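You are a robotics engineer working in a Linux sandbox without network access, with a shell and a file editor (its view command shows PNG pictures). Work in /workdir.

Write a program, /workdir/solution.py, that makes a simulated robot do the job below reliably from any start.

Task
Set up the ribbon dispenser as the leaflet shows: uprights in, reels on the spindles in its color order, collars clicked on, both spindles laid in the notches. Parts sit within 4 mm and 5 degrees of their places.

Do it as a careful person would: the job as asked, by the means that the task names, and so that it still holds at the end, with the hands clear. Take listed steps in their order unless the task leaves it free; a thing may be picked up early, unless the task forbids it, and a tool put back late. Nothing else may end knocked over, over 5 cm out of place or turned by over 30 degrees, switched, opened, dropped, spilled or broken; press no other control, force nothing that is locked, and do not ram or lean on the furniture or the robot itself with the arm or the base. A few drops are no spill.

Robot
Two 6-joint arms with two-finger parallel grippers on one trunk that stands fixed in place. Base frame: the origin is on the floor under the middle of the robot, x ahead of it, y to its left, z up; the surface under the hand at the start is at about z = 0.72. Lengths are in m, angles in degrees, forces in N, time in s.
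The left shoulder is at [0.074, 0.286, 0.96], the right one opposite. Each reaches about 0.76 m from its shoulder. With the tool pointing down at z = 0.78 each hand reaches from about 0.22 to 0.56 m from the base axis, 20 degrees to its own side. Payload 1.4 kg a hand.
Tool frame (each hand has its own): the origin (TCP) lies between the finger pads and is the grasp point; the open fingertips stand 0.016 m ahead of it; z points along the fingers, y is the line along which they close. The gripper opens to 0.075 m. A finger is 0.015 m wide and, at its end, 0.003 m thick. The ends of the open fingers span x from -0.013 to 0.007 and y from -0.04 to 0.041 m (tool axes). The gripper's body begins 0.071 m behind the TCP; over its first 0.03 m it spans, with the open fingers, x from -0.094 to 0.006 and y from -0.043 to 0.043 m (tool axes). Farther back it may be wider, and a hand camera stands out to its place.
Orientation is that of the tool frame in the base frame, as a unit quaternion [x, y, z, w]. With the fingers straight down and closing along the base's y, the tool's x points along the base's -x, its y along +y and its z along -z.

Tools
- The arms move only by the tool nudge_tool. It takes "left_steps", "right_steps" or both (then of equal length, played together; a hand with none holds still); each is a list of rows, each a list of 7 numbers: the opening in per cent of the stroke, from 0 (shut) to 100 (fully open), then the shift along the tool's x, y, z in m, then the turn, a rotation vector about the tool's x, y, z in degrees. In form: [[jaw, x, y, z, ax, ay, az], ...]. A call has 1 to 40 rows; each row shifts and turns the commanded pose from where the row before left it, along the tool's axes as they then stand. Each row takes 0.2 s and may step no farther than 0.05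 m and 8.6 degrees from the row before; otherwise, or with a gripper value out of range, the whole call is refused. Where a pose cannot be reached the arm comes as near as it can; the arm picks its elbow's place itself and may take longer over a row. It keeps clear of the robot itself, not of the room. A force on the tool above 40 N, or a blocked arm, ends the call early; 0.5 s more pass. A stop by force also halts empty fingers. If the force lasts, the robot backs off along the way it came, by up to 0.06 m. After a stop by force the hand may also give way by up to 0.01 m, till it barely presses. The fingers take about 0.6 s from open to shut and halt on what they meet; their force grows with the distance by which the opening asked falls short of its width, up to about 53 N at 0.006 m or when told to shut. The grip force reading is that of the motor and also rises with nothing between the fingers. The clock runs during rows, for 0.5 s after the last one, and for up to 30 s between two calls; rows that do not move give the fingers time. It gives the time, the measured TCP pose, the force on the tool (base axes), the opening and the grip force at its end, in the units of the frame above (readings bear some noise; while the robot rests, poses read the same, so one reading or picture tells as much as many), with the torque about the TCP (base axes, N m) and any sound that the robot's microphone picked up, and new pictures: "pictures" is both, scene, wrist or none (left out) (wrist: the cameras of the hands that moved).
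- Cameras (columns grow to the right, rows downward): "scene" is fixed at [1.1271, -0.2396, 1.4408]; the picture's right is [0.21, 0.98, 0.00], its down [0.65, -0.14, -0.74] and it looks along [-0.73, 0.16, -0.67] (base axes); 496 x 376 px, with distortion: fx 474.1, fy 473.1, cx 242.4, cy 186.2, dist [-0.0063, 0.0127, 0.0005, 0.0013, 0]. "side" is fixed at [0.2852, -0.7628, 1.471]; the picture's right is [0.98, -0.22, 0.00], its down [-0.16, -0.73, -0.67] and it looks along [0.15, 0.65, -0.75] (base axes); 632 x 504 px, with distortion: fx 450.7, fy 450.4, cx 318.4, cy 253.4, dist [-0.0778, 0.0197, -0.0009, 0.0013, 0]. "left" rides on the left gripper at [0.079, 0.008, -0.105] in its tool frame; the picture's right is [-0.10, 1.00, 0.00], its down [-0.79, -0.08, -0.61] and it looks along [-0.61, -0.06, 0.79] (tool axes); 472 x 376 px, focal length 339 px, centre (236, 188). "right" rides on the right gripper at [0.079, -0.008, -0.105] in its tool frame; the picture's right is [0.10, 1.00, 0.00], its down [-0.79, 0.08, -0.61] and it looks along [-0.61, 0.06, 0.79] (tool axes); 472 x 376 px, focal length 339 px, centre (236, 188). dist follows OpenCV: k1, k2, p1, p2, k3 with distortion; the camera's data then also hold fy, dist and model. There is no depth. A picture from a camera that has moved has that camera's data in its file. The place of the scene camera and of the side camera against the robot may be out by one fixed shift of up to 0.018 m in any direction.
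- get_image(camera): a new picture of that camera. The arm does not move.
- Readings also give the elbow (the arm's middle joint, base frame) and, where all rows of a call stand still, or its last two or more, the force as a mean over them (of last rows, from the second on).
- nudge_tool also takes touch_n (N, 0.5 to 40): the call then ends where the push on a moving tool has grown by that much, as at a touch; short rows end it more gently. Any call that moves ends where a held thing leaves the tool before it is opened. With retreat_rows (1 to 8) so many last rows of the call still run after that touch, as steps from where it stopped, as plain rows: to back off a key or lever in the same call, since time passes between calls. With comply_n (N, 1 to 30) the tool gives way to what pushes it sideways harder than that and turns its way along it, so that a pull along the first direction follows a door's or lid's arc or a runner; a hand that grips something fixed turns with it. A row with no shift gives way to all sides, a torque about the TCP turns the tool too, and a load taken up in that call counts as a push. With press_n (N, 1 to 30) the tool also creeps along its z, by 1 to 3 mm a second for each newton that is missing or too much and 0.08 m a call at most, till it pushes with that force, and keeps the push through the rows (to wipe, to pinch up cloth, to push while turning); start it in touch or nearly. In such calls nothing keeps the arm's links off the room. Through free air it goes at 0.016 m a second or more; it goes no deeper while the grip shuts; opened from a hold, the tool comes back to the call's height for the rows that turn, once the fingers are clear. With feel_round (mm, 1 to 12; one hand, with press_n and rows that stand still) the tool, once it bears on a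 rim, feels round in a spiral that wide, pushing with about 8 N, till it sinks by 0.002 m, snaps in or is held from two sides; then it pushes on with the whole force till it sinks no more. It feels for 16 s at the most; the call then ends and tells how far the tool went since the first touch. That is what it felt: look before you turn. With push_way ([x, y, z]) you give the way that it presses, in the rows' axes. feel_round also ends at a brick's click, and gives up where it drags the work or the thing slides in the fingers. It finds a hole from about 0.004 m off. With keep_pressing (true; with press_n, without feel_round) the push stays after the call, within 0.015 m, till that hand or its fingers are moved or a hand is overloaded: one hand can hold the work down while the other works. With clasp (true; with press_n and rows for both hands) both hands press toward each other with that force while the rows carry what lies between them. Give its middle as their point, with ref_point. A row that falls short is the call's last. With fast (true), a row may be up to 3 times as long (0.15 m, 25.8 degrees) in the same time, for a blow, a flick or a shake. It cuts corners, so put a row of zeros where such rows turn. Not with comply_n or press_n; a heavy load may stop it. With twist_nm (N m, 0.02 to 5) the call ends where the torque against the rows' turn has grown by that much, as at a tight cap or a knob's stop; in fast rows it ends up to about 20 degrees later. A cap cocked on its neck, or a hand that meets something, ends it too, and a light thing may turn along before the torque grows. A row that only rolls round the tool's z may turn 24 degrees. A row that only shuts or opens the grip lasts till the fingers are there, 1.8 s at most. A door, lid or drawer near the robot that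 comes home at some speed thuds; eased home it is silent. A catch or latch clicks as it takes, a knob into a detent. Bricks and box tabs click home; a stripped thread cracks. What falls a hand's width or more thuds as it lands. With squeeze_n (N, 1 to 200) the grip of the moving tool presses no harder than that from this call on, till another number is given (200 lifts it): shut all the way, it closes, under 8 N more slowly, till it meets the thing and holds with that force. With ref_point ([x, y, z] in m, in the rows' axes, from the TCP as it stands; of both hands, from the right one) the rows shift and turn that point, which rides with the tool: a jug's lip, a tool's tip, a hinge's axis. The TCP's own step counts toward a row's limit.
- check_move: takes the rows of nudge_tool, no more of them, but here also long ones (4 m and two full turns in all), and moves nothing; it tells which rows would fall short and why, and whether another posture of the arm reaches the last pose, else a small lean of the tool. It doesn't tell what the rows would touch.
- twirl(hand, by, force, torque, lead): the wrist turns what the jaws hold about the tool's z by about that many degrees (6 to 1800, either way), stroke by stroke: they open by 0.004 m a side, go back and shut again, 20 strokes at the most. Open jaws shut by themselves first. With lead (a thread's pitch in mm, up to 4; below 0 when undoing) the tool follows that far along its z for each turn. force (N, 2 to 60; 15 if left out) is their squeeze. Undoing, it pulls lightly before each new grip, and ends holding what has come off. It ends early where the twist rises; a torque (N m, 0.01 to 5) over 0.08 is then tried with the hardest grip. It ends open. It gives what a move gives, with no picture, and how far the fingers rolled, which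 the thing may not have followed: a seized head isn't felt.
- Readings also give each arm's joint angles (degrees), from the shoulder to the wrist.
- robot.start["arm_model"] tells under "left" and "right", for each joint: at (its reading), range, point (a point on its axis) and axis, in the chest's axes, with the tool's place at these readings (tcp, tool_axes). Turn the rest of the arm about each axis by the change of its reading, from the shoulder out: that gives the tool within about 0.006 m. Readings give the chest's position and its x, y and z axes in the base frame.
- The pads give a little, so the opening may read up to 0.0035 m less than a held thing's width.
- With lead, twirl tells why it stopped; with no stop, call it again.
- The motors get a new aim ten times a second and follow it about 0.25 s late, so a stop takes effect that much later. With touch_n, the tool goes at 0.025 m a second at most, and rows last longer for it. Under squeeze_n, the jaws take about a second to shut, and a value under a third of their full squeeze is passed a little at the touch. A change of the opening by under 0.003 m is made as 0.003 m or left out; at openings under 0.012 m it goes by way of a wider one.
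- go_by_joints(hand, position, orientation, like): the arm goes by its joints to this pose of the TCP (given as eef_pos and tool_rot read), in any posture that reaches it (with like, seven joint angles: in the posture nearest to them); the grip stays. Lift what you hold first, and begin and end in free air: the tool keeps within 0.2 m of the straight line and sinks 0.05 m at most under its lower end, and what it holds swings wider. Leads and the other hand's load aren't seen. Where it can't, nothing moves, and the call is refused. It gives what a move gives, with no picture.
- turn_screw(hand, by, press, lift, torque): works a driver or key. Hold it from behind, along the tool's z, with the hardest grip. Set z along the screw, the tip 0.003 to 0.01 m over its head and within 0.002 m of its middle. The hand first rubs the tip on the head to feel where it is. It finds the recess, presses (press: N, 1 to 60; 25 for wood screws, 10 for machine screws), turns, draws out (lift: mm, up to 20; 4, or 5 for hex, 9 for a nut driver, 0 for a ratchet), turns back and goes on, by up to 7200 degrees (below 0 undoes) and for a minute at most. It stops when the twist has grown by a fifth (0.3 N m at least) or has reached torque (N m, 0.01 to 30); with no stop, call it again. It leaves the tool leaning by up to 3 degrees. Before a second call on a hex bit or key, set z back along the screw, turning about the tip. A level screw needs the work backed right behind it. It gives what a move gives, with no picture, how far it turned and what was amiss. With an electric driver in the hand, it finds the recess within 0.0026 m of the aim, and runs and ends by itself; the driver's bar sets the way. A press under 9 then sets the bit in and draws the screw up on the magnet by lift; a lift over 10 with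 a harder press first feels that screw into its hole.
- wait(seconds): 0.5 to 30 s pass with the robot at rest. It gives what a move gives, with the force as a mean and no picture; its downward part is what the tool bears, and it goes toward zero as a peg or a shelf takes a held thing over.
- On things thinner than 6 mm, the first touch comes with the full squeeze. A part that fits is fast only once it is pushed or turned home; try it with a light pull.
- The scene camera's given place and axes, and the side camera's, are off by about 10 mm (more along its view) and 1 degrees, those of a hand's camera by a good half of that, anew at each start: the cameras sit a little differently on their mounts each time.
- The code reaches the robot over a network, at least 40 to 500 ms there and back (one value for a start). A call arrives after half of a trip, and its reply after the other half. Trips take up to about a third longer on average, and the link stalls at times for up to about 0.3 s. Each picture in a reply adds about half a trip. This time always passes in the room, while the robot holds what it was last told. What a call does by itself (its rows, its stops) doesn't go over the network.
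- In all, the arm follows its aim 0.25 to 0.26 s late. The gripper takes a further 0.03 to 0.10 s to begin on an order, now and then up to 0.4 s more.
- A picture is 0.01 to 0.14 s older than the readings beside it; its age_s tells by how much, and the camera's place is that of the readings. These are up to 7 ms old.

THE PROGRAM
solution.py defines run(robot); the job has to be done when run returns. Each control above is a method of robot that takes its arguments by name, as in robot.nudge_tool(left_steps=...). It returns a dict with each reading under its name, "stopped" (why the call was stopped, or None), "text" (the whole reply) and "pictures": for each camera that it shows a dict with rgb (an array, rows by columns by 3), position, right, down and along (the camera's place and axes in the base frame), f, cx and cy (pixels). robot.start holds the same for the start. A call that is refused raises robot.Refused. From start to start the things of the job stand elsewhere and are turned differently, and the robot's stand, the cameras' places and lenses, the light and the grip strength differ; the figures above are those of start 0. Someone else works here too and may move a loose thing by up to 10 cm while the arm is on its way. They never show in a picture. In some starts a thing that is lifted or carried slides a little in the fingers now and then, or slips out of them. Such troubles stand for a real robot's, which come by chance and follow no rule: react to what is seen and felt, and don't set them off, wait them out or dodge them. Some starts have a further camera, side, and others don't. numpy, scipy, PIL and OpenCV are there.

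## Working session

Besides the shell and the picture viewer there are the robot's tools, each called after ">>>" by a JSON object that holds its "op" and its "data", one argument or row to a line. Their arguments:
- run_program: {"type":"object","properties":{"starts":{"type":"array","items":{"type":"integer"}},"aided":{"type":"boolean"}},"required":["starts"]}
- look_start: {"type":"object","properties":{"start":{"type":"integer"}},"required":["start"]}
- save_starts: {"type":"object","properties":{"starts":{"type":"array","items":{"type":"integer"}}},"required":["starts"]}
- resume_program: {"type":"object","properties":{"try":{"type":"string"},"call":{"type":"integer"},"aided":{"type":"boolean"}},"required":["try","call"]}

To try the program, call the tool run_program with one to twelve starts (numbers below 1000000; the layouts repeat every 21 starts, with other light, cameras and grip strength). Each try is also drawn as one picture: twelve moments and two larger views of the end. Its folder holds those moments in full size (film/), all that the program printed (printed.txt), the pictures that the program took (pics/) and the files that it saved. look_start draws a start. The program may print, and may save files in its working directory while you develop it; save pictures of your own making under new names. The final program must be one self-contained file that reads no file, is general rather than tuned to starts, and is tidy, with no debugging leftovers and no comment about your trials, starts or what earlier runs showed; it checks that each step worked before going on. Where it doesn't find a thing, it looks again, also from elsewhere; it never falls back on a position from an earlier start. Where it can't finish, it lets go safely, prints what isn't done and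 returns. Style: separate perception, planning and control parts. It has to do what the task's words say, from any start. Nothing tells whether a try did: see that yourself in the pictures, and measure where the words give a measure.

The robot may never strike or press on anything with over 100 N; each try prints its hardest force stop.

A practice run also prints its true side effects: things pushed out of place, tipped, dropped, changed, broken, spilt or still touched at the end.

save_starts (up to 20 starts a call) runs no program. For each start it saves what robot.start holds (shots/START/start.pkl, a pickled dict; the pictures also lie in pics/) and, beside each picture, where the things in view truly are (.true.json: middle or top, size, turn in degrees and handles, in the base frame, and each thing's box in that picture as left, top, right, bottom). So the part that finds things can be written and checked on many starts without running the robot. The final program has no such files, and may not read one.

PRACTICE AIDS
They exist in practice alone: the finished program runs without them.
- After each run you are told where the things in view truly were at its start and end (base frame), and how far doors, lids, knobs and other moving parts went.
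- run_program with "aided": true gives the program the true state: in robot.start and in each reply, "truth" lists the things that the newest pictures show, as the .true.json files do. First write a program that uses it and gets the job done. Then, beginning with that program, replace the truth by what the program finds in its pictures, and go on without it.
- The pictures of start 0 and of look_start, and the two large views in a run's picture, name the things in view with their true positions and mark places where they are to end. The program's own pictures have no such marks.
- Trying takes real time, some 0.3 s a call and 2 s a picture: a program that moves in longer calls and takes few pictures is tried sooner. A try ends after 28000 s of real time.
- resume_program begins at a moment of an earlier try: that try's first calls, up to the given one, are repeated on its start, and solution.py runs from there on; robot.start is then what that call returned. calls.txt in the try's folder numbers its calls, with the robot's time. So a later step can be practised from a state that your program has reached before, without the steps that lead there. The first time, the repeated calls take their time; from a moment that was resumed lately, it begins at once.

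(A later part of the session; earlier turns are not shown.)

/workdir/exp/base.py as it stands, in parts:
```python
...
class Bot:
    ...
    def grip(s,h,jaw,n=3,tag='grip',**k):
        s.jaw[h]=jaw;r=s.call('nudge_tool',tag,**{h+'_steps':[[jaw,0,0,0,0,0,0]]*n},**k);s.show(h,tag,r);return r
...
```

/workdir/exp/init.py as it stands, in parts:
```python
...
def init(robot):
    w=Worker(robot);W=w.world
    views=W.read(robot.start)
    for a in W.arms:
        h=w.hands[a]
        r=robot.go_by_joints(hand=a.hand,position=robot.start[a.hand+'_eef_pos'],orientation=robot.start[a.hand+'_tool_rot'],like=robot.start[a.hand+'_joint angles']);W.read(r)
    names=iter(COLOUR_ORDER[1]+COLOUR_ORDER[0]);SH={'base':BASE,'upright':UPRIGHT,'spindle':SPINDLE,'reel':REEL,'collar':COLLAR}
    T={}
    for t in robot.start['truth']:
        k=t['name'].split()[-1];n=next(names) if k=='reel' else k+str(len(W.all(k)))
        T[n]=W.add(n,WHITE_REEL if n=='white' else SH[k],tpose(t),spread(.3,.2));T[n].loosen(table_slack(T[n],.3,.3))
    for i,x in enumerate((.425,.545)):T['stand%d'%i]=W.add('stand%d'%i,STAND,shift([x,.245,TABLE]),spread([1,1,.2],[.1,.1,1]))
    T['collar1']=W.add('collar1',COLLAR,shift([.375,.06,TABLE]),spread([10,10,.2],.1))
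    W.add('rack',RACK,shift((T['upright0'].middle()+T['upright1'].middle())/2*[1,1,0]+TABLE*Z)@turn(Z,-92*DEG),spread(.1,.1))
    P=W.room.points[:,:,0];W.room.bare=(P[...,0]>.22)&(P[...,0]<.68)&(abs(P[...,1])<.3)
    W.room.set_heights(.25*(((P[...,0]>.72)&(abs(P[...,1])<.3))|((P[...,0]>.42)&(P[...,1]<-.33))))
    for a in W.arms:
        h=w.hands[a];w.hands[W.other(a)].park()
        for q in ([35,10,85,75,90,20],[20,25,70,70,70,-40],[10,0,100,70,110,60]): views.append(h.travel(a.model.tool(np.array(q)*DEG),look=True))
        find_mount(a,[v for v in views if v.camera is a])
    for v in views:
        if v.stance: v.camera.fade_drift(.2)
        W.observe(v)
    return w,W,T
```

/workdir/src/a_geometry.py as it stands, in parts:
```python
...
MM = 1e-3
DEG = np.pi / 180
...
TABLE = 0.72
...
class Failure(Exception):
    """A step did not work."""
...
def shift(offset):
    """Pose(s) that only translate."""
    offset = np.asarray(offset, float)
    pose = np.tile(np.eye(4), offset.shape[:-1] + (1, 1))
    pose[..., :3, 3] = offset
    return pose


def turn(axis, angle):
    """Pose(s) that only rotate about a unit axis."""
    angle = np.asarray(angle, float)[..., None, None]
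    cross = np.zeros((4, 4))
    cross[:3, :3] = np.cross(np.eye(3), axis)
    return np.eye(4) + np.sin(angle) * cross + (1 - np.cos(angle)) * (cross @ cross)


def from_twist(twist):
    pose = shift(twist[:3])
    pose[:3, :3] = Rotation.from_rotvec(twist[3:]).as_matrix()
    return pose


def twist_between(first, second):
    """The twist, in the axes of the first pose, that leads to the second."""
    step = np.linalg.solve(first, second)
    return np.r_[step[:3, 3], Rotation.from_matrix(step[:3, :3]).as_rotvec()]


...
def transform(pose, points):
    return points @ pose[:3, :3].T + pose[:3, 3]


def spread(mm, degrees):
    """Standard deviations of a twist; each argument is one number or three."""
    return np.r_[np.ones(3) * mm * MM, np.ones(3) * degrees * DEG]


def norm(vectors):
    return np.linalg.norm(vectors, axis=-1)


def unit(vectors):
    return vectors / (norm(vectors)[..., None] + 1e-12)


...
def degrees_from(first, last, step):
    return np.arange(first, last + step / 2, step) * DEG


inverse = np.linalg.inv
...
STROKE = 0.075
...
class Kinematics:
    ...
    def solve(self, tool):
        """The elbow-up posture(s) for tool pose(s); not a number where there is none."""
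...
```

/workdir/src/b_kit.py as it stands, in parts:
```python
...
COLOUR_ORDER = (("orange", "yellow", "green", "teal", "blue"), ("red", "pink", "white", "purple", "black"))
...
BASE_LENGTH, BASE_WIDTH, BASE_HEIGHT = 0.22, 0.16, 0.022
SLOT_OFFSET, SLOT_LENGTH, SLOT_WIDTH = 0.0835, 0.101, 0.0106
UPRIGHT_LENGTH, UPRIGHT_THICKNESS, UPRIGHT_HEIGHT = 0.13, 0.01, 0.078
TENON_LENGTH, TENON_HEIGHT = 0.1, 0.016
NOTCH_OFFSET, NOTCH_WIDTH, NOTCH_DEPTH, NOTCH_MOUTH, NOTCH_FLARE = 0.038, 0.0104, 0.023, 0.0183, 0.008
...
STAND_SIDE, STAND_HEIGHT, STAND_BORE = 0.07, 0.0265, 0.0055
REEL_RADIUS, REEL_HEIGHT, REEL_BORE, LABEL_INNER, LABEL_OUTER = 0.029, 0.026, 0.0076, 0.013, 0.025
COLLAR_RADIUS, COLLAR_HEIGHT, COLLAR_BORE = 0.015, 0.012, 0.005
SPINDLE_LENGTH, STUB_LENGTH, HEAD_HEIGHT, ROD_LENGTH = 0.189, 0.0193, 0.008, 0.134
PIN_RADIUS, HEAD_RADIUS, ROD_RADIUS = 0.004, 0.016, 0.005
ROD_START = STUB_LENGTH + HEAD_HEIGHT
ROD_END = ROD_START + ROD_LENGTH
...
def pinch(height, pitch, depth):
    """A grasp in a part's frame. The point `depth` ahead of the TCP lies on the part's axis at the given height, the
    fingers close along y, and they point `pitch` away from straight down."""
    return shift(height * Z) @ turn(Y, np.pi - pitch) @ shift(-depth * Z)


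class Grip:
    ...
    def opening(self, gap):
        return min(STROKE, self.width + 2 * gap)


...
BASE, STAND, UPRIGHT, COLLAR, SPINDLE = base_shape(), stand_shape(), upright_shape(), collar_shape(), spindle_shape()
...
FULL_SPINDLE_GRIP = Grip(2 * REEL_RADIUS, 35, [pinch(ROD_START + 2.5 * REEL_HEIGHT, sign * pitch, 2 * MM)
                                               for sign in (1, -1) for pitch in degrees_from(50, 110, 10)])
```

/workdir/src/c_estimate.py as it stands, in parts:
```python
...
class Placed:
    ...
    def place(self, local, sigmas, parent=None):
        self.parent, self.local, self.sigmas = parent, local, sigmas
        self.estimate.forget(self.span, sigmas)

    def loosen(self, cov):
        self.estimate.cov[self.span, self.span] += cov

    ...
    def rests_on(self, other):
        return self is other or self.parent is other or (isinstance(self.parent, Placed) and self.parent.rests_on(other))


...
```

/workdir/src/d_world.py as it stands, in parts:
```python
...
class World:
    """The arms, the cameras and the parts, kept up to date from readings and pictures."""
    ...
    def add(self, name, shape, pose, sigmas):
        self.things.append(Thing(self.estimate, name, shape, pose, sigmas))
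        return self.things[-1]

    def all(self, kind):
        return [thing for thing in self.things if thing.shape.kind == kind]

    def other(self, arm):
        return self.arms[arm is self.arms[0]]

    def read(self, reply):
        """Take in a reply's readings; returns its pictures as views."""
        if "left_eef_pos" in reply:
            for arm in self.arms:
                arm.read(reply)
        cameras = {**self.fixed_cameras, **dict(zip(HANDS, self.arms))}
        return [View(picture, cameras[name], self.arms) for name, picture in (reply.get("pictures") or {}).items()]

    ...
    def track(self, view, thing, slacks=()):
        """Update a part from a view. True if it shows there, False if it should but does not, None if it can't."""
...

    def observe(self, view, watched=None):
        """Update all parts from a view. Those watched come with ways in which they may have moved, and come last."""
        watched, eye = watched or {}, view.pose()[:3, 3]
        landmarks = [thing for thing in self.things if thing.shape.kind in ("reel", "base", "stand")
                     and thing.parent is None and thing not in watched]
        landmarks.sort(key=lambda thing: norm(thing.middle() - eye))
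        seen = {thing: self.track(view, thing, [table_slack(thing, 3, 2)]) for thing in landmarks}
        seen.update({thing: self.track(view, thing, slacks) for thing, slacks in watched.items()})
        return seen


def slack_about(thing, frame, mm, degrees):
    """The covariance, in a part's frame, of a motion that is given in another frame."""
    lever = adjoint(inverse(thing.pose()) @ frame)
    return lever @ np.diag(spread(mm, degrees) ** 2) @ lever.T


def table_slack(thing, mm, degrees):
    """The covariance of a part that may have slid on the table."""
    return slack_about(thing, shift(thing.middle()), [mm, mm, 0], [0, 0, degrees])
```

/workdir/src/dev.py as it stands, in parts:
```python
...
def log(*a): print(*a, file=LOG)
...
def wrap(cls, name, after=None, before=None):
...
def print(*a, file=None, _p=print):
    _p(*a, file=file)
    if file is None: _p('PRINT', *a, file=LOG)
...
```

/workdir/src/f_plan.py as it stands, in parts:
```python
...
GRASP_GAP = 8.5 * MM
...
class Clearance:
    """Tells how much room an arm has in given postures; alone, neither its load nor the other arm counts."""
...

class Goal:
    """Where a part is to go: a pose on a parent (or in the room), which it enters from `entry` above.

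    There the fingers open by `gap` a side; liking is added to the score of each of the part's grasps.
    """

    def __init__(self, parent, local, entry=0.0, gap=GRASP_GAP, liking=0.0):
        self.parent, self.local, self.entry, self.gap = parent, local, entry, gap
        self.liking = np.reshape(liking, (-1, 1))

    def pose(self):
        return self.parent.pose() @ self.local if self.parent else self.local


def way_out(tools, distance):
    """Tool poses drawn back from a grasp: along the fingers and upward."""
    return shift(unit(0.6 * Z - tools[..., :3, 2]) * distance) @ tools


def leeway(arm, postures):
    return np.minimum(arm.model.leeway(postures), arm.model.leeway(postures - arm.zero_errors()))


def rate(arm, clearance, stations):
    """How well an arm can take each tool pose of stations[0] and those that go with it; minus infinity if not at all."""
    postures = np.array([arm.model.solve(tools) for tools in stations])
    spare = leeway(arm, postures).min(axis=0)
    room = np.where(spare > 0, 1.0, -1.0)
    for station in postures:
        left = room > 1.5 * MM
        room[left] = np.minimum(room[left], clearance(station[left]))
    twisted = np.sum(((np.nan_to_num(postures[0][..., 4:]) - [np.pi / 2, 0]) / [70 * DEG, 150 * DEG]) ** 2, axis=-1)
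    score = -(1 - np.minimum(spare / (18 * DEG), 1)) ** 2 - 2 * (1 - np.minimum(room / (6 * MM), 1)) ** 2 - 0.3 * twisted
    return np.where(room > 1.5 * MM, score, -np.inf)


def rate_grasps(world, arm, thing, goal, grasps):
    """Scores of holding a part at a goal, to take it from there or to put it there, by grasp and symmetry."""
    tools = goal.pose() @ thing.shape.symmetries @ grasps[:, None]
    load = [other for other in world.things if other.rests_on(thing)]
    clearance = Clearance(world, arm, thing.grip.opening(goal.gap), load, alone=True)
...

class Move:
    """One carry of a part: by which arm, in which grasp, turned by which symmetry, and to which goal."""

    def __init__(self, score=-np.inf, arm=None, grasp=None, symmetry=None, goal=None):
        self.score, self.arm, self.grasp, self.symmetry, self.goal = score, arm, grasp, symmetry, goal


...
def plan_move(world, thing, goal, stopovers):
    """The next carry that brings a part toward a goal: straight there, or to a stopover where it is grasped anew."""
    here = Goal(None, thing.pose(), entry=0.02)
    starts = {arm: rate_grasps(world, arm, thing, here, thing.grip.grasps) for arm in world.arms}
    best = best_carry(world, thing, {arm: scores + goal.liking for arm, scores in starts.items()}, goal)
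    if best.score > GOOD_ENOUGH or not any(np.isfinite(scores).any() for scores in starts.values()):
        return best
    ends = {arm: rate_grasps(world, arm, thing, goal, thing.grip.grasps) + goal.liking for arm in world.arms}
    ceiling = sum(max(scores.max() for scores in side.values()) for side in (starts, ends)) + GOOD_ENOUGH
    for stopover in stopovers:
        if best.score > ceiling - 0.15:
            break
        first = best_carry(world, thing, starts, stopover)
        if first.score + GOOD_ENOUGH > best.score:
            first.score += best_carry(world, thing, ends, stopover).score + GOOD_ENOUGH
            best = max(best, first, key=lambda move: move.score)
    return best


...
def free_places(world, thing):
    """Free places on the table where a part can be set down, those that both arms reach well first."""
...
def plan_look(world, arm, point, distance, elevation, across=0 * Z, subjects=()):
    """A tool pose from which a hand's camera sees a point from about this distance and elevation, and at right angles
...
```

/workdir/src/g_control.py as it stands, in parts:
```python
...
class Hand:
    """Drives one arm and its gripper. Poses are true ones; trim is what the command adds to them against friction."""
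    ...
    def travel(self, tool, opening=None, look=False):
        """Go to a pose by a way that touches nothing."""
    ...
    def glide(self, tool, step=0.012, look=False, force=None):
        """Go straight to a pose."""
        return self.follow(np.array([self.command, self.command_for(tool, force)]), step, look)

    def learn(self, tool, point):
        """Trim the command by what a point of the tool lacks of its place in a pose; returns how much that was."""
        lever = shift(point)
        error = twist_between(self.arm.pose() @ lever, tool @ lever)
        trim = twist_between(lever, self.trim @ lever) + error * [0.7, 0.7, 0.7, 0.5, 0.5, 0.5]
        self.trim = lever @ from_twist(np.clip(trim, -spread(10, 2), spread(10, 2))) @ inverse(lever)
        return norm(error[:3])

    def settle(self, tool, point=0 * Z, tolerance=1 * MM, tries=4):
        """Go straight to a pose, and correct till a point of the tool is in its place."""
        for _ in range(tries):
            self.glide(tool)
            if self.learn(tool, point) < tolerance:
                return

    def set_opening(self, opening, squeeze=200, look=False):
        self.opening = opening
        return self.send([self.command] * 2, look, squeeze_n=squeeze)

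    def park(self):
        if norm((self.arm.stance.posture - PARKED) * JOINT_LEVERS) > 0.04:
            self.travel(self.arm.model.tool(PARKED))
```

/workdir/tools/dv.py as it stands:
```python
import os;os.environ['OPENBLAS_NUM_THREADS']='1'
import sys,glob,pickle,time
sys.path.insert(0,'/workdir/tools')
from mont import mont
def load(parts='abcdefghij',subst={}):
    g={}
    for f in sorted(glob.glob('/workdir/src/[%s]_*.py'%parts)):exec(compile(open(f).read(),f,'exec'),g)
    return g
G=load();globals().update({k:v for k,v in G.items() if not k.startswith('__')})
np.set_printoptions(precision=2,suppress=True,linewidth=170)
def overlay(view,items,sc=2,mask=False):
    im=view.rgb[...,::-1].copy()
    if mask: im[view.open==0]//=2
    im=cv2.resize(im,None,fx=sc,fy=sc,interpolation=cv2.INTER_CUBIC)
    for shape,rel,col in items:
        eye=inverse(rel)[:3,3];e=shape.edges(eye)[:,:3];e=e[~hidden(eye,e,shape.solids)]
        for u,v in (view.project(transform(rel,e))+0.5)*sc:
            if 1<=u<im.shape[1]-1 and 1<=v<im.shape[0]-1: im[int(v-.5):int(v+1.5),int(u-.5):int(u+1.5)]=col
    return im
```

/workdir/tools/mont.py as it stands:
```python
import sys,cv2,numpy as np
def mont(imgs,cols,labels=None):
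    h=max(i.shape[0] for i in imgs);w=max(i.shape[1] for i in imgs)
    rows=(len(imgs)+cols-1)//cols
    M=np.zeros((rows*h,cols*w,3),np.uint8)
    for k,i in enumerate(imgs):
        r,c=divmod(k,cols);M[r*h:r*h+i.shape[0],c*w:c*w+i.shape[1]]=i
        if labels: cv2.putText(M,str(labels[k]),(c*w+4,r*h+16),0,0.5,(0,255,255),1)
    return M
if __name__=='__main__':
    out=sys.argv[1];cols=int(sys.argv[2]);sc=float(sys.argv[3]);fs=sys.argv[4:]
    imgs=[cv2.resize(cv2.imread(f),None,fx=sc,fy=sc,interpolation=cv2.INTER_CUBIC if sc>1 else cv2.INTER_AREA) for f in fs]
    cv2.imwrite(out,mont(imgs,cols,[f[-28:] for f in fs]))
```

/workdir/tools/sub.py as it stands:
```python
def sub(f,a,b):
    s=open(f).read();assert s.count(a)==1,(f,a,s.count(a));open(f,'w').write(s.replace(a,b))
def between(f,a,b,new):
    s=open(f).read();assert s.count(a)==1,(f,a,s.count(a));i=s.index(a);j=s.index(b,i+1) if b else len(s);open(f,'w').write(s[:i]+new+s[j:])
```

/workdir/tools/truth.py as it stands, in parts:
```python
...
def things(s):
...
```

View /workdir/v/a.jpg

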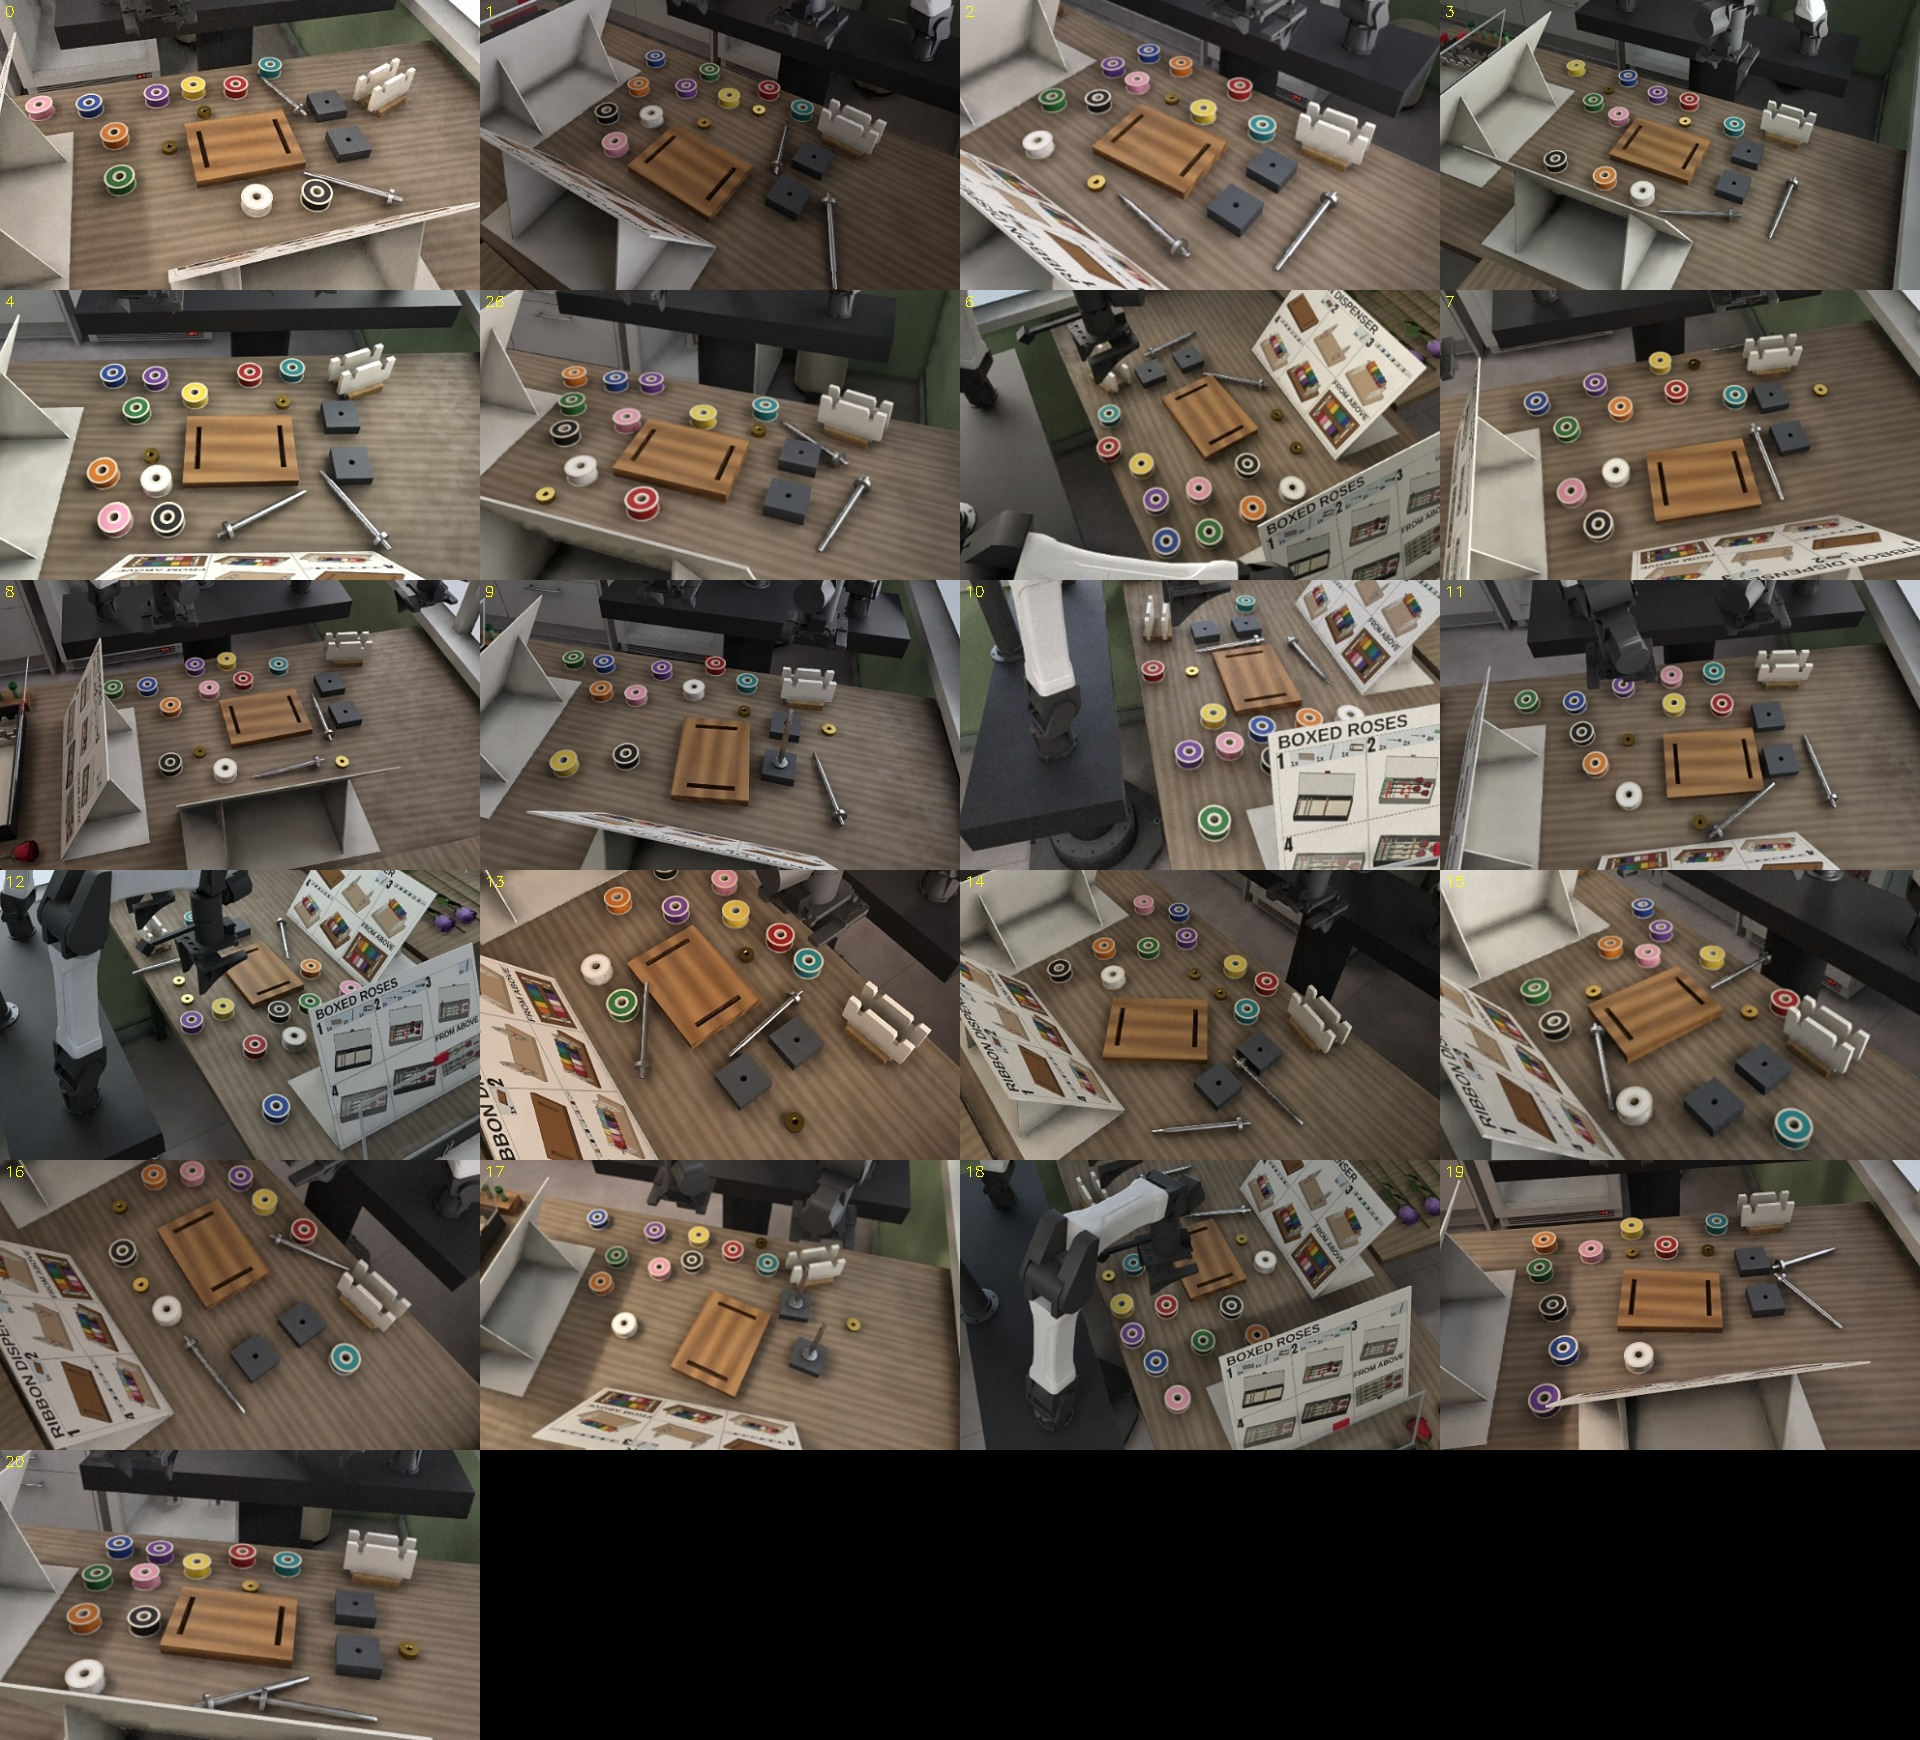

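```bash
cd /workdir
cat > src/h_work.py <<'E'
# ======================================================================================================================
# Control: handling parts
# ======================================================================================================================

class Worker:
    """Looks at parts, picks them up and puts them in place."""

    def __init__(self, robot):
        self.robot, self.world = robot, World(robot.start)
        self.hands = {arm: Hand(robot, self.world, arm) for arm in self.world.arms}

    def picture(self, camera):
        return self.world.read(self.robot.get_image(camera=camera))[0]

    def look_at(self, arm, point, distance, things, elevation=30 * DEG, across=0 * Z):
        """Have a free hand's camera look at a point; returns its view, or the scene camera's if it finds no place."""
        tool = plan_look(self.world, arm, point, distance, elevation, across, things)
        return self.picture("scene") if tool is None else self.hands[arm].travel(tool, STROKE, look=True)

    def check_grip(self, thing, arm):
        if abs(arm.stance.opening - thing.grip.width + 1.5 * MM) > 4.5 * MM:
            raise Failure(f"the {thing.name} is not between the fingers")

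    def pick(self, thing, move):
        arm, hand, watch = move.arm, self.hands[move.arm], self.world.watch

        def tool():
            return thing.pose() @ move.symmetry @ move.grasp

        self.hands[self.world.other(arm)].park()
        sightings = [watch(hand.travel(way_out(tool(), 0.06), thing.grip.opening(GRASP_GAP), look=True), thing),
                     watch(hand.glide(way_out(tool(), 0.03), look=True), thing)]
        if True not in sightings:
            print(f"the {thing.name} is not where it was")
        hand.learn(way_out(tool(), 0.03), 0 * Z)
        hand.settle(way_out(tool(), 0.008), tries=1)
        hand.settle(tool(), tolerance=1.3 * MM, tries=3)
        hand.set_opening(0.0, thing.grip.squeeze)
        self.check_grip(thing, arm)
        offset = twist_between(arm.pose(), tool()) * [1, 0, 1, 0, 1, 0]
        lift = 0.04 + 0.02 * (thing.parent is not None)
        thing.place(from_twist(offset) @ inverse(move.grasp), spread(0.3, 0.4), arm)
        thing.loosen(slack_about(thing, arm.pose(), [1.2, 0, 1.2], [0, 1.5, 0]))
        watch(hand.glide(shift(lift * Z) @ arm.pose(), 0.008, look=True), thing)
        self.check_grip(thing, arm)

    def carry(self, thing, goal):
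        """Carry a held part to just over its goal. Returns the tool's pose as a function of the part's height."""
        arm = thing.parent
        scores = rate_grasps(self.world, arm, thing, goal, inverse(thing.local)[None], strict=False)[0]
        if not np.isfinite(scores.max()):
            raise Failure(f"the {thing.name} cannot be put in its place as it is held")
        symmetry = thing.shape.symmetries[scores.argmax()]

        def tool(height):
            return shift(height * Z) @ goal.pose() @ symmetry @ inverse(thing.local)

        self.world.watch(self.hands[arm].travel(tool(goal.entry + 0.02), look=True), goal.parent, thing)
        self.hands[arm].learn(tool(goal.entry + 0.02), thing.local[:3, 3])
        self.check_grip(thing, arm)
        return tool

    def release(self, thing, goal):
        """Open the fingers and draw back; returns the hand's view from there."""
        arm, hand = thing.parent, self.hands[thing.parent]
        hand.set_opening(thing.grip.opening(goal.gap))
        thing.place(goal.local, goal.play, goal.parent)
        hand.trim = np.eye(4)
        return hand.glide(way_out(arm.pose(), 0.06), look=True)

    def set_down(self, thing, goal):
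        hand, tool = self.hands[thing.parent], self.carry(thing, goal)
        hand.settle(tool(6 * MM), tries=1)
        hand.glide(tool(-1 * MM), 0.004)
        view = self.release(thing, goal)
        thing.loosen(table_slack(thing, 2, 2))
        self.world.watch(view, thing)

    def enter(self, thing, goal):
        """Carry a held part to its goal and get it started there, with the other hand's camera looking on from the
        side. Returns the tool's pose as a function of the part's height."""
        arm, hand, helper = thing.parent, self.hands[thing.parent], self.world.other(thing.parent)
        tool = self.carry(thing, goal)
        mouth = transform(goal.pose(), goal.lead) + (goal.entry + 0.03) * Z
        depth = max(mouth[2] - TABLE - 0.1, 0)
        view = self.look_at(helper, mouth - 0.7 * depth * Z, 0.24 + 0.6 * depth, self.world.around(goal.parent, thing),
                            across=unit(np.cross(arm.pose()[:3, 1], Z)))
        for attempt in range(6):
            self.world.watch(view, goal.parent, thing)
            aside = turn(Z, 2.4 * attempt) @ shift(0.4 * max(attempt - 1, 0) * MM * X) @ turn(Z, -2.4 * attempt)
            hand.settle(aside @ tool(goal.entry + 4 * MM), transform(thing.local, goal.lead), goal.tolerance)
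            hand.glide(aside @ tool(goal.entry - 3 * MM), 0.003)
            for force in (2, 3.5):
                hand.glide(aside @ tool(goal.entry - 4 * MM), 0.003, force=-force * Z)
                if goal.height_of(thing) < goal.entry - goal.started:
                    return tool
            self.world.watch(hand.glide(tool(goal.entry + 0.014), 0.006, look=True), goal.parent, thing)
            self.check_grip(thing, arm)
            view = self.picture(helper.hand)
        raise Failure(f"the {thing.name} does not go in")

    def insert(self, thing, goal):
        """Put a held part in its goal, press it home and see that it sits there."""
        arm, hand = thing.parent, self.hands[thing.parent]
        tool = self.enter(thing, goal)
        hand.heard = ""
        for force in goal.forces:
            hand.glide(tool(0), 0.007, force=-force * Z)
            if hand.heard:
                break
        if goal.forces[-1]:
            hand.glide(tool(0))
        self.world.watch(self.release(thing, goal), thing)
        self.world.watch(self.picture(self.world.other(arm).hand), thing)

    def bring(self, thing, goal):
        """Get a part into its goal."""
        for _ in range(4):
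            move = plan_move(self.world, thing, goal, free_places(self.world, thing))
            if not move.arm:
                raise Failure(f"the {thing.name} cannot be brought to its place")
            self.pick(thing, move)
            if move.goal is goal:
                return self.insert(thing, goal)
            self.set_down(thing, move.goal)


E
rm src/h_job.py
python3 - <<'E'
import sys;sys.path.insert(0,'tools')
from sub import *
between('src/d_world.py','    def observe(self','def slack_about','''    def around(self, *things):
        """The given parts, those that they rest on and those that rest on them."""
        return [other for other in self.things
                if any(other.rests_on(thing) or thing.rests_on(other) for thing in things if thing)]

    def slacks(self, thing):
        """The ways in which a part may have moved unseen, from the lesser to the greater."""
        if thing.parent in self.arms:
            return [slack_about(thing, thing.parent.pose(), [mm, 0.2, mm], [0.5, 1.5 * mm, 0.5]) for mm in (1.5, 5)]
        if thing.parent:
            return [np.diag(np.square(size * thing.sigmas)) for size in (1, 3)]
        return [table_slack(thing, 3, 2), table_slack(thing, 12, 8)]

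    def watch(self, view, *subjects):
        """Update the world from a view: first from the parts that serve as landmarks, then from the subjects and what
        they rest on. Tells whether the last subject showed. A hand's camera sees a flat or thin part that it holds
        edge on, and so can't tell how it lies."""
        eye, watched, seen = view.pose()[:3, 3], [], None
        for thing in subjects[::-1]:
            while isinstance(thing, Thing) and thing not in watched:
                watched.insert(0, thing)
                thing = thing.parent
        for thing in sorted(self.things, key=lambda thing: norm(thing.middle() - eye)):
            if thing.shape.kind in ("reel", "base", "stand") and thing.parent is None and thing not in watched:
                self.track(view, thing, [table_slack(thing, 3, 2)])
        for thing in watched:
            edge_on = thing.parent is view.camera and thing.shape in (UPRIGHT, SPINDLE)
            seen = None if edge_on else self.track(view, thing, self.slacks(thing))
        return seen


''')
between('src/f_plan.py','class Goal:','def way_out','''class Goal:
    """Where a part is to go: a pose on a parent or in the room.

    The part's point `lead` meets the parent when it is `entry` above its place, where it has to be within `tolerance`;
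    it has found its way in when it has sunk by `started`. It is then pressed home with `forces`, one after the other,
    and keeps the given `play`. To let go, the fingers open by `gap` a side. The grasp is best if pitched by `pitch`.
    """

    def __init__(self, parent, local, entry=0.01, lead=0 * Z, tolerance=0.8 * MM, started=4.5 * MM, forces=(0,),
                 play=spread(0.2, 0.2), gap=GRASP_GAP, pitch=None):
        self.parent, self.local, self.entry, self.lead, self.tolerance = parent, local, entry, lead, tolerance
        self.started, self.forces, self.play, self.gap, self.pitch = started, forces, play, gap, pitch

    def pose(self):
        return self.parent.pose() @ self.local if self.parent else self.local

    def height_of(self, thing):
        return transform(thing.pose(), self.lead)[2] - transform(self.pose(), self.lead)[2]

    def liking(self, grasps):
        pitches = np.arctan2(grasps[:, 0, 2], -grasps[:, 2, 2])[:, None]
        return 0.0 if self.pitch is None else -((pitches - self.pitch) / (60 * DEG)) ** 2


def slot_goal(base, end):
    local = shift([end * SLOT_OFFSET, 0, BASE_HEIGHT - TENON_HEIGHT]) @ turn(Z, np.pi / 2)
    return Goal(base, local, TENON_HEIGHT, forces=(5, 14), play=spread([0.4, 0.3, 0.4], [0.6, 0.3, 0.3]), pitch=0.0)


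def stand_goal(stand):
    return Goal(stand, shift((STAND_HEIGHT - STUB_LENGTH) * Z), STUB_LENGTH, tolerance=1.2 * MM, started=6.5 * MM,
                forces=(3,), play=spread(0.3, 0.15))


def rod_goal(spindle):
    """Where a reel is let go, to slide down the rod."""
    return Goal(spindle, shift((SPINDLE_LENGTH - 0.055) * Z), 0.055, tolerance=2 * MM, started=6.5 * MM, pitch=35 * DEG)


def collar_goal(spindle):
    return Goal(spindle, shift(ROD_END * Z), SPINDLE_LENGTH - ROD_END, tolerance=1 * MM, started=6 * MM,
                forces=(4, 10, 16, 22, 28, 34), play=spread([0.3, 0.3, 1.5], 0.5), pitch=20 * DEG)


def notch_goal(base, row, head_end):
    """A spindle's place in the notches on one side (row) of the base's long axis, with its head at the given end."""
    middle = (STUB_LENGTH + ROD_END + COLLAR_HEIGHT) / 2
    floor = BASE_HEIGHT - TENON_HEIGHT + UPRIGHT_HEIGHT - NOTCH_DEPTH
    local = shift([0, row * NOTCH_OFFSET, floor + PIN_RADIUS]) @ turn(Y, -head_end * np.pi / 2) @ shift(-middle * Z)
    return Goal(base, local, 0.033, middle * Z, started=9 * MM, forces=(4,), play=spread([0.6, 0.6, 1.2], 0.4),
                gap=4 * MM)


''')
between('src/f_plan.py','def rate(arm','class Move','''def rate(arm, clearance, stations, strict):
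    """How well an arm can take each tool pose of stations[0] and those that go with it; minus infinity if not at all.
    Unless strict, the margins may be used up."""
    least_spare, least_room = (0.0, 1.5 * MM) if strict else (-3.5 * DEG, -2 * MM)
    postures = np.array([arm.model.solve(tools) for tools in stations])
    spare = leeway(arm, postures).min(axis=0)
    room = np.where(spare > least_spare, 1.0, -1.0)
    for station in postures:
        left = room > least_room
        room[left] = np.minimum(room[left], clearance(station[left]))
    twisted = np.sum(((np.nan_to_num(postures[0][..., 4:]) - [np.pi / 2, 0]) / [70 * DEG, 150 * DEG]) ** 2, axis=-1)
    score = -(1 - np.minimum(spare / (18 * DEG), 1)) ** 2 - 2 * (1 - np.minimum(room / (6 * MM), 1)) ** 2 - 0.3 * twisted
    return np.where(room > least_room, score, -np.inf)


def rate_grasps(world, arm, thing, goal, grasps, strict=True):
    """Scores of holding a part at a goal, to take it from there or to put it there, by grasp and symmetry."""
    tools = goal.pose() @ thing.shape.symmetries @ grasps[:, None]
    load = [other for other in world.things if other.rests_on(thing)]
    clearance = Clearance(world, arm, thing.grip.opening(goal.gap), load, alone=True)
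    stations = [tools, way_out(tools, 0.03), way_out(tools, 0.06), shift((goal.entry + 0.02) * Z) @ tools]
    return rate(arm, clearance, stations, strict)


''')
s=open('src/f_plan.py').read()
s=s.replace("scores + goal.liking for arm","scores + liking for arm").replace("thing.grip.grasps) + goal.liking for arm","thing.grip.grasps) + liking for arm").replace("    here = Goal(None, thing.pose(), entry=0.02)\n","    here, liking = Goal(None, thing.pose(), entry=0.02), goal.liking(thing.grip.grasps)\n")
open('src/f_plan.py','w').write(s)
sub('exp/init.py','W.observe(v)','W.watch(v)')
sub('exp/init.py','(.425,.545)','(.425,.552)')
E
cat >> src/dev.py <<'E'
wrap(Goal, 'height_of', lambda r, dt, g, t: log('  HEIGHT', t.name, (transform(t.pose(), g.lead) - transform(g.pose(), g.lead) - g.entry * Z) * 1e3))
E
cat > exp/e7.py <<'E'
def main(robot):
    w,W,T=init(robot);base=T['base0']
    for u,s in ((T['upright1'],1),(T['upright0'],-1)):w.bring(u,slot_goal(base,s))
    sp=T['spindle0'];w.bring(sp,stand_goal(T['stand0']))
    for i,c in enumerate(COLOUR_ORDER[0]):
        g=rod_goal(sp);r=T[c];rel=w.release
        def release(t,gg):
            v=rel(t,gg)
            if gg is g:t.place(shift((ROD_START+i*REEL_HEIGHT)*Z),spread([1.5,1.5,.5],.3),sp)
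            return v
        w.release=release;w.bring(r,g);w.release=rel
    log('COLLAR');w.bring(T['collar1'],collar_goal(sp))
    sp.grip=FULL_SPINDLE_GRIP
    log('LAY');w.bring(sp,notch_goal(base,1,-1))
E
./build.sh exp/init.py exp/e7.py && time python3 tools/fake.py runs/009_start3 9 >/dev/null; grep -E "PLAN|LOOK|END|Error|Fail" /tmp/fk/dev.txt
```

```text
1559 solution.py
  PLAN upright1 at [321. 313. 765.] -0.49 0.0s left pitch 30 h60 direct
  PLAN upright0 at [277. 314. 765.] -0.13 0.0s left pitch 10 h60 direct
  PLAN spindle0 at [552.8 369.  731. ] -0.85 1.3s left pitch 100 h84 [273.  181.4 738. ]
  PLAN spindle0 at [320.  100.  730.9] -0.25 0.2s right pitch 80 h117 direct
  PLAN orange at [651.3 -51.  733. ] -0.73 0.4s right pitch 45 h20 [360. -10. 720.]
  PLAN orange at [360. -10. 733.] -0.00 0.2s left pitch 38 h20 direct
  PLAN yellow at [ 283.6 -366.9  733. ] -0.61 0.5s right pitch 7 h20 [360. -10. 720.]
  PLAN yellow at [360. -10. 733.] -0.00 0.2s left pitch 38 h20 direct
  PLAN green at [ 410.4 -227.8  733. ] -0.03 0.1s left pitch 38 h20 direct
  PLAN teal at [339.1 178.4 733.3] -0.02 0.2s left pitch 30 h21 direct
  PLAN blue at [ 261.9 -192.2  733. ] -0.00 0.2s left pitch 38 h20 direct
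  PLAN collar1 at [375.  60. 726.] -0.00 0.2s left pitch 23 h21 direct
  PLAN spindle0 at [425.5 244.9 821.4] -inf 0.6s
    raise Failure(f"the {thing.name} cannot be brought to its place")
sol.Failure: the spindle0 cannot be brought to its place
PRINT CRASH sol.Failure: the spindle0 cannot be brought to its place
END calls 201 real 31 in calls 0
real	0m32.032s
user	0m31.619s
sys	0m0.248s
```

```bash
cd /workdir && cat > tools/t12.py <<'E'
from dv import *
st=pickle.load(open('shots/3/start.pkl','rb'));W=World(st)
base=W.add('base',BASE,shift([.5,.03,TABLE])@turn(Z,float(sys.argv[1])*DEG),spread(1,1))
for e in(1,-1):u=W.add('u',UPRIGHT,np.eye(4),spread(1,1));u.place(slot_goal(base,e).local,spread(1,1),base)
S=[W.add('s',STAND,shift([x,.245,TABLE]),spread(1,1)) for x in(.425,.552)]
sp=W.add('sp',SPINDLE,np.eye(4),spread(1,1));sp.grip=FULL_SPINDLE_GRIP
P=degrees_from(30,110,10);print(P/DEG)
for h in (2.5,3.5):
  gr=np.array([pinch(ROD_START+h*REEL_HEIGHT,p,2*MM) for p in P])
  for a in W.arms:
    for s in S:
        sp.place(stand_goal(s).local,spread(1,1),s)
        print(h,a.hand,'stand',s.middle()[0],rate_grasps(W,a,sp,stand_goal(s),gr).max(1))
    for row in(1,-1):
      for he in(-1,1):print(h,a.hand,'lay',row,he,rate_grasps(W,a,sp,notch_goal(base,row,he),gr).max(1))
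E
python3 tools/t12.py -90
```

```text
[ 30.  40.  50.  60.  70.  80.  90. 100. 110.]
2.5 left stand 0.425 [-0.   -0.   -0.03 -0.13 -0.26 -0.59  -inf  -inf  -inf]
2.5 left stand 0.552 [-0.   -0.   -0.   -0.   -0.   -0.11  -inf  -inf  -inf]
2.5 left lay 1 -1 [ -inf  -inf  -inf  -inf  -inf  -inf -0.46 -0.05 -0.05]
2.5 left lay 1 1 [ -inf  -inf  -inf  -inf  -inf -0.71 -1.15  -inf  -inf]
2.5 left lay -1 -1 [ -inf  -inf  -inf  -inf  -inf -0.05 -0.04 -0.04 -0.04]
2.5 left lay -1 1 [ -inf  -inf  -inf  -inf -0.91 -0.62 -1.25 -2.14  -inf]
2.5 right stand 0.425 [-inf -inf  -0.  -0.  -0.  -0. -inf -inf -inf]
2.5 right stand 0.552 [ -inf  -inf  -inf  -inf -0.49 -0.06  -inf  -inf  -inf]
2.5 right lay 1 -1 [-inf -inf -inf -inf -inf -inf -inf -inf -inf]
2.5 right lay 1 1 [ -inf  -inf  -inf  -inf  -inf  -inf  -inf -0.05 -0.04]
2.5 right lay -1 -1 [ -inf  -inf  -inf  -inf  -inf -1.05 -1.66  -inf  -inf]
2.5 right lay -1 1 [ -inf  -inf  -inf  -inf  -inf -0.07 -0.03 -0.03 -0.04]
3.5 left stand 0.425 [-0.   -0.   -0.   -0.13 -0.22 -0.54  -inf  -inf  -inf]
3.5 left stand 0.552 [-0.   -0.   -0.   -0.   -0.   -0.05 -0.88  -inf  -inf]
3.5 left lay 1 -1 [ -inf  -inf  -inf  -inf  -inf  -inf  -inf -0.04 -0.05]
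3.5 left lay 1 1 [ -inf  -inf  -inf  -inf  -inf -1.43 -1.54  -inf  -inf]
3.5 left lay -1 -1 [ -inf  -inf  -inf  -inf -0.09 -0.05 -0.04 -0.03 -0.04]
3.5 left lay -1 1 [ -inf  -inf  -inf  -inf -0.37 -0.47 -0.95 -1.86  -inf]
3.5 right stand 0.425 [-inf -inf  -0.  -0.  -0.  -0.  -0. -inf -inf]
3.5 right stand 0.552 [ -inf  -inf  -inf  -inf -0.78 -0.03 -0.03  -inf  -inf]
3.5 right lay 1 -1 [-inf -inf -inf -inf -inf -inf -inf -inf -inf]
3.5 right lay 1 1 [ -inf  -inf  -inf  -inf  -inf  -inf  -inf  -inf -0.04]
3.5 right lay -1 -1 [ -inf  -inf  -inf  -inf -0.81 -0.85 -1.53  -inf  -inf]
3.5 right lay -1 1 [ -inf  -inf  -inf  -inf -0.8  -0.13 -0.06 -0.03 -0.03]
```

```bash
cd /workdir && sed -i 's/^P=degrees_from(30,110,10)/P=np.r_[degrees_from(-110,-50,10),degrees_from(40,100,10)]/; s/for h in (2.5,3.5)/for h in (1.5,2,2.5,3.5)/' tools/t12.py && python3 tools/t12.py -90 | sed 's/ -inf/   . /g; s/-inf/  . /g' | grep -v "^3.5.*lay" ; python3 - <<'E'
import sys;sys.path.insert(0,'/workdir/tools')
from truth import things
import pickle
for s in [0,1,2,3,4,26]+list(range(6,21)):
    st=pickle.load(open(f'/workdir/shots/{s}/start.pkl','rb'))
    print(s,[(t['centre'][:2],t['yaw']) for t in things(s) if 'base' in t['name']],st['chest position'],end=' | ')
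E
```

```text
[-110. -100.  -90.  -80.  -70.  -60.  -50.   40.   50.   60.   70.   80.   90.  100.]
1.5 left stand 0.425 [   .     .     .     .  -0.64 -0.24 -0.2  -0.   -0.05 -0.14 -0.3     .     .     . ]
1.5 left stand 0.552 [   .     .     .     .  -0.69 -0.34 -0.27 -0.   -0.   -0.   -0.06    .     .     . ]
1.5 left lay 1 -1 [   .  -1.37 -0.87    .     .     .     .     .     .     .     .  -0.63 -0.05 -0.05]
1.5 left lay 1 1 [   .     .     .  -0.27 -0.05 -0.06 -0.19    .     .     .     .  -1.05 -0.81    . ]
1.5 left lay -1 -1 [-0.49 -0.49 -0.87 -1.79    .     .     .     .     .     .  -0.13 -0.05 -0.04 -0.04]
1.5 left lay -1 1 [-0.11 -0.07 -0.04 -0.03 -0.04 -0.05 -0.17    .     .     .     .  -0.8  -1.5     . ]
1.5 right stand 0.425 [  .    .    .    .    .    .    .    .   -0.  -0.  -0.   .    .    . ]
1.5 right stand 0.552 [   .     .     .     .     .     .     .     .     .     .  -1.33    .     .     . ]
1.5 right lay 1 -1 [   .     .     .     .  -0.11 -0.05 -0.17    .     .     .     .     .     .     . ]
1.5 right lay 1 1 [   .     .     .     .     .     .     .     .     .     .     .  -1.32 -0.06 -0.05]
1.5 right lay -1 -1 [-1.3  -0.13 -0.06 -0.03 -0.03 -0.04 -0.16    .     .     .     .  -1.26 -1.8     . ]
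1.5 right lay -1 1 [-1.06 -0.85 -1.5     .     .     .     .     .     .     .     .  -0.07 -0.04 -0.03]
2 left stand 0.425 [   .     .     .     .  -0.55 -0.25 -0.2  -0.   -0.04 -0.13 -0.28    .     .     . ]
2 left stand 0.552 [   .     .     .     .  -0.61 -0.34 -0.27 -0.   -0.   -0.   -0.06    .     .     . ]
2 left lay 1 -1 [   .  -1.47 -0.92    .     .     .     .     .     .     .     .     .  -0.07 -0.05]
2 left lay 1 1 [   .     .     .  -0.04 -0.05 -0.06 -0.08    .     .     .     .  -0.83    .     . ]
2 left lay -1 -1 [-0.4  -0.49 -1.01 -1.91    .     .     .     .     .     .  -0.34 -0.05 -0.04 -0.04]
2 left lay -1 1 [-0.16 -0.05 -0.04 -0.04 -0.04 -0.05 -0.06    .     .     .  -1.06 -0.71 -1.44 -2.31]
2 right stand 0.425 [  .    .    .    .    .    .    .    .   -0.  -0.  -0.   .    .    . ]
2 right stand 0.552 [   .     .     .     .     .     .     .     .     .     .  -1.21    .     .     . ]
2 right lay 1 -1 [   .     .     .     .  -0.04 -0.05 -0.06    .     .     .     .     .     .     . ]
2 right lay 1 1 [   .     .     .     .     .     .     .     .     .     .     .     .     .  -0.05]
2 right lay -1 -1 [-0.77 -0.09 -0.06 -0.03 -0.03 -0.04 -0.05    .     .     .     .  -1.15 -1.73    . ]
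2 right lay -1 1 [-0.86 -0.89 -1.56    .     .     .     .     .     .     .     .  -0.07 -0.04 -0.03]
2.5 left stand 0.425 [   .     .     .  -1.4  -0.55 -0.29 -0.2  -0.   -0.03 -0.13 -0.26 -0.59    .     . ]
2.5 left stand 0.552 [   .     .     .     .  -0.61 -0.34 -0.27 -0.   -0.   -0.   -0.   -0.11    .     . ]
2.5 left lay 1 -1 [   .  -0.65 -1.06    .     .     .     .     .     .     .     .     .  -0.46 -0.05]
2.5 left lay 1 1 [   .     .     .  -0.04 -0.05 -0.06 -0.08    .     .     .     .  -0.71 -1.15    . ]
2.5 left lay -1 -1 [-0.49 -0.57 -1.15 -2.05    .     .     .     .     .     .     .  -0.05 -0.04 -0.04]
2.5 left lay -1 1 [-0.16 -0.05 -0.04 -0.04 -0.04 -0.05 -0.07    .     .     .  -0.91 -0.62 -1.25 -2.14]
2.5 right stand 0.425 [  .    .    .    .    .    .    .    .   -0.  -0.  -0.  -0.   .    . ]
2.5 right stand 0.552 [   .     .     .     .     .     .     .     .     .     .  -0.49 -0.06    .     . ]
2.5 right lay 1 -1 [   .     .     .  -0.05 -0.04 -0.05 -0.07    .     .     .     .     .     .     . ]
2.5 right lay 1 1 [   .     .     .     .     .     .     .     .     .     .     .     .     .  -0.05]
2.5 right lay -1 -1 [-0.15 -0.07 -0.03 -0.03 -0.03 -0.04 -0.05    .     .     .     .  -1.05 -1.66    . ]
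2.5 right lay -1 1 [-0.97 -0.99 -1.62    .     .     .     .     .     .     .     .  -0.07 -0.03 -0.03]
3.5 left stand 0.425 [   .     .     .  -1.4  -0.55 -0.31 -0.2  -0.   -0.   -0.13 -0.22 -0.54    .     . ]
3.5 left stand 0.552 [   .     .     .     .  -0.61 -0.34 -0.27 -0.   -0.   -0.   -0.   -0.05 -0.88    . ]
3.5 right stand 0.425 [  .    .    .    .    .    .    .    .   -0.  -0.  -0.  -0.  -0.   . ]
3.5 right stand 0.552 [   .     .     .     .     .     .     .     .     .     .  -0.78 -0.03 -0.03    . ]
0 [([0.5, -0.07], -90.0)] [-0.0, 0.0, 0.9599] | 1 [([0.597, -0.017], 89.0)] [-0.0001, 0.0, 0.96] | 2 [([0.461, 0.088], -83.0)] [-0.0001, -0.0, 0.96] | 3 [([0.5, 0.03], -90.0)] [-0.0001, 0.0003, 0.96] | 4 [([0.45, -0.07], -90.0)] [0.0, 0.0, 0.96] | 26 [([0.544, 0.082], -90.0)] [0.0002, 0.0, 0.9599] | 6 [([0.552, 0.09], -85.0)] [-0.0, -0.0, 0.9599] | 7 [([0.596, -0.028], 86.0)] [0.0, 0.0, 0.9602] | 8 [([0.45, 0.08], -90.0)] [-0.0, -0.0, 0.9601] | 9 [([0.556, -0.007], 7.0)] [0.0, -0.0001, 0.96] | 10 [([0.5, -0.07], -90.0)] [-0.0001, -0.0002, 0.96] | 11 [([0.479, -0.016], -92.0)] [0.0, 0.0, 0.9599] | 12 [([0.6, -0.02], -90.0)] [0.0001, -0.0, 0.96] | 13 [([0.5, 0.13], -90.0)] [0.0, -0.0001, 0.96] | 14 [([0.654, 0.006], 138.0)] [0.0001, 0.0001, 0.96] | 15 [([0.48, 0.006], 175.0)] [0.0, 0.0001, 0.9598] | 16 [([0.474, 0.049], -95.0)] [-0.0, -0.0001, 0.9599] | 17 [([0.565, 0.041], -12.0)] [-0.0, 0.0, 0.9601] | 18 [([0.503, 0.021], -89.0)] [0.0002, -0.0001, 0.9599] | 19 [([0.567, -0.01], -98.0)] [-0.0, 0.0002, 0.96] | 20 [([0.5, -0.02], -90.0)] [0.0, -0.0001, 0.9598] | 
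```

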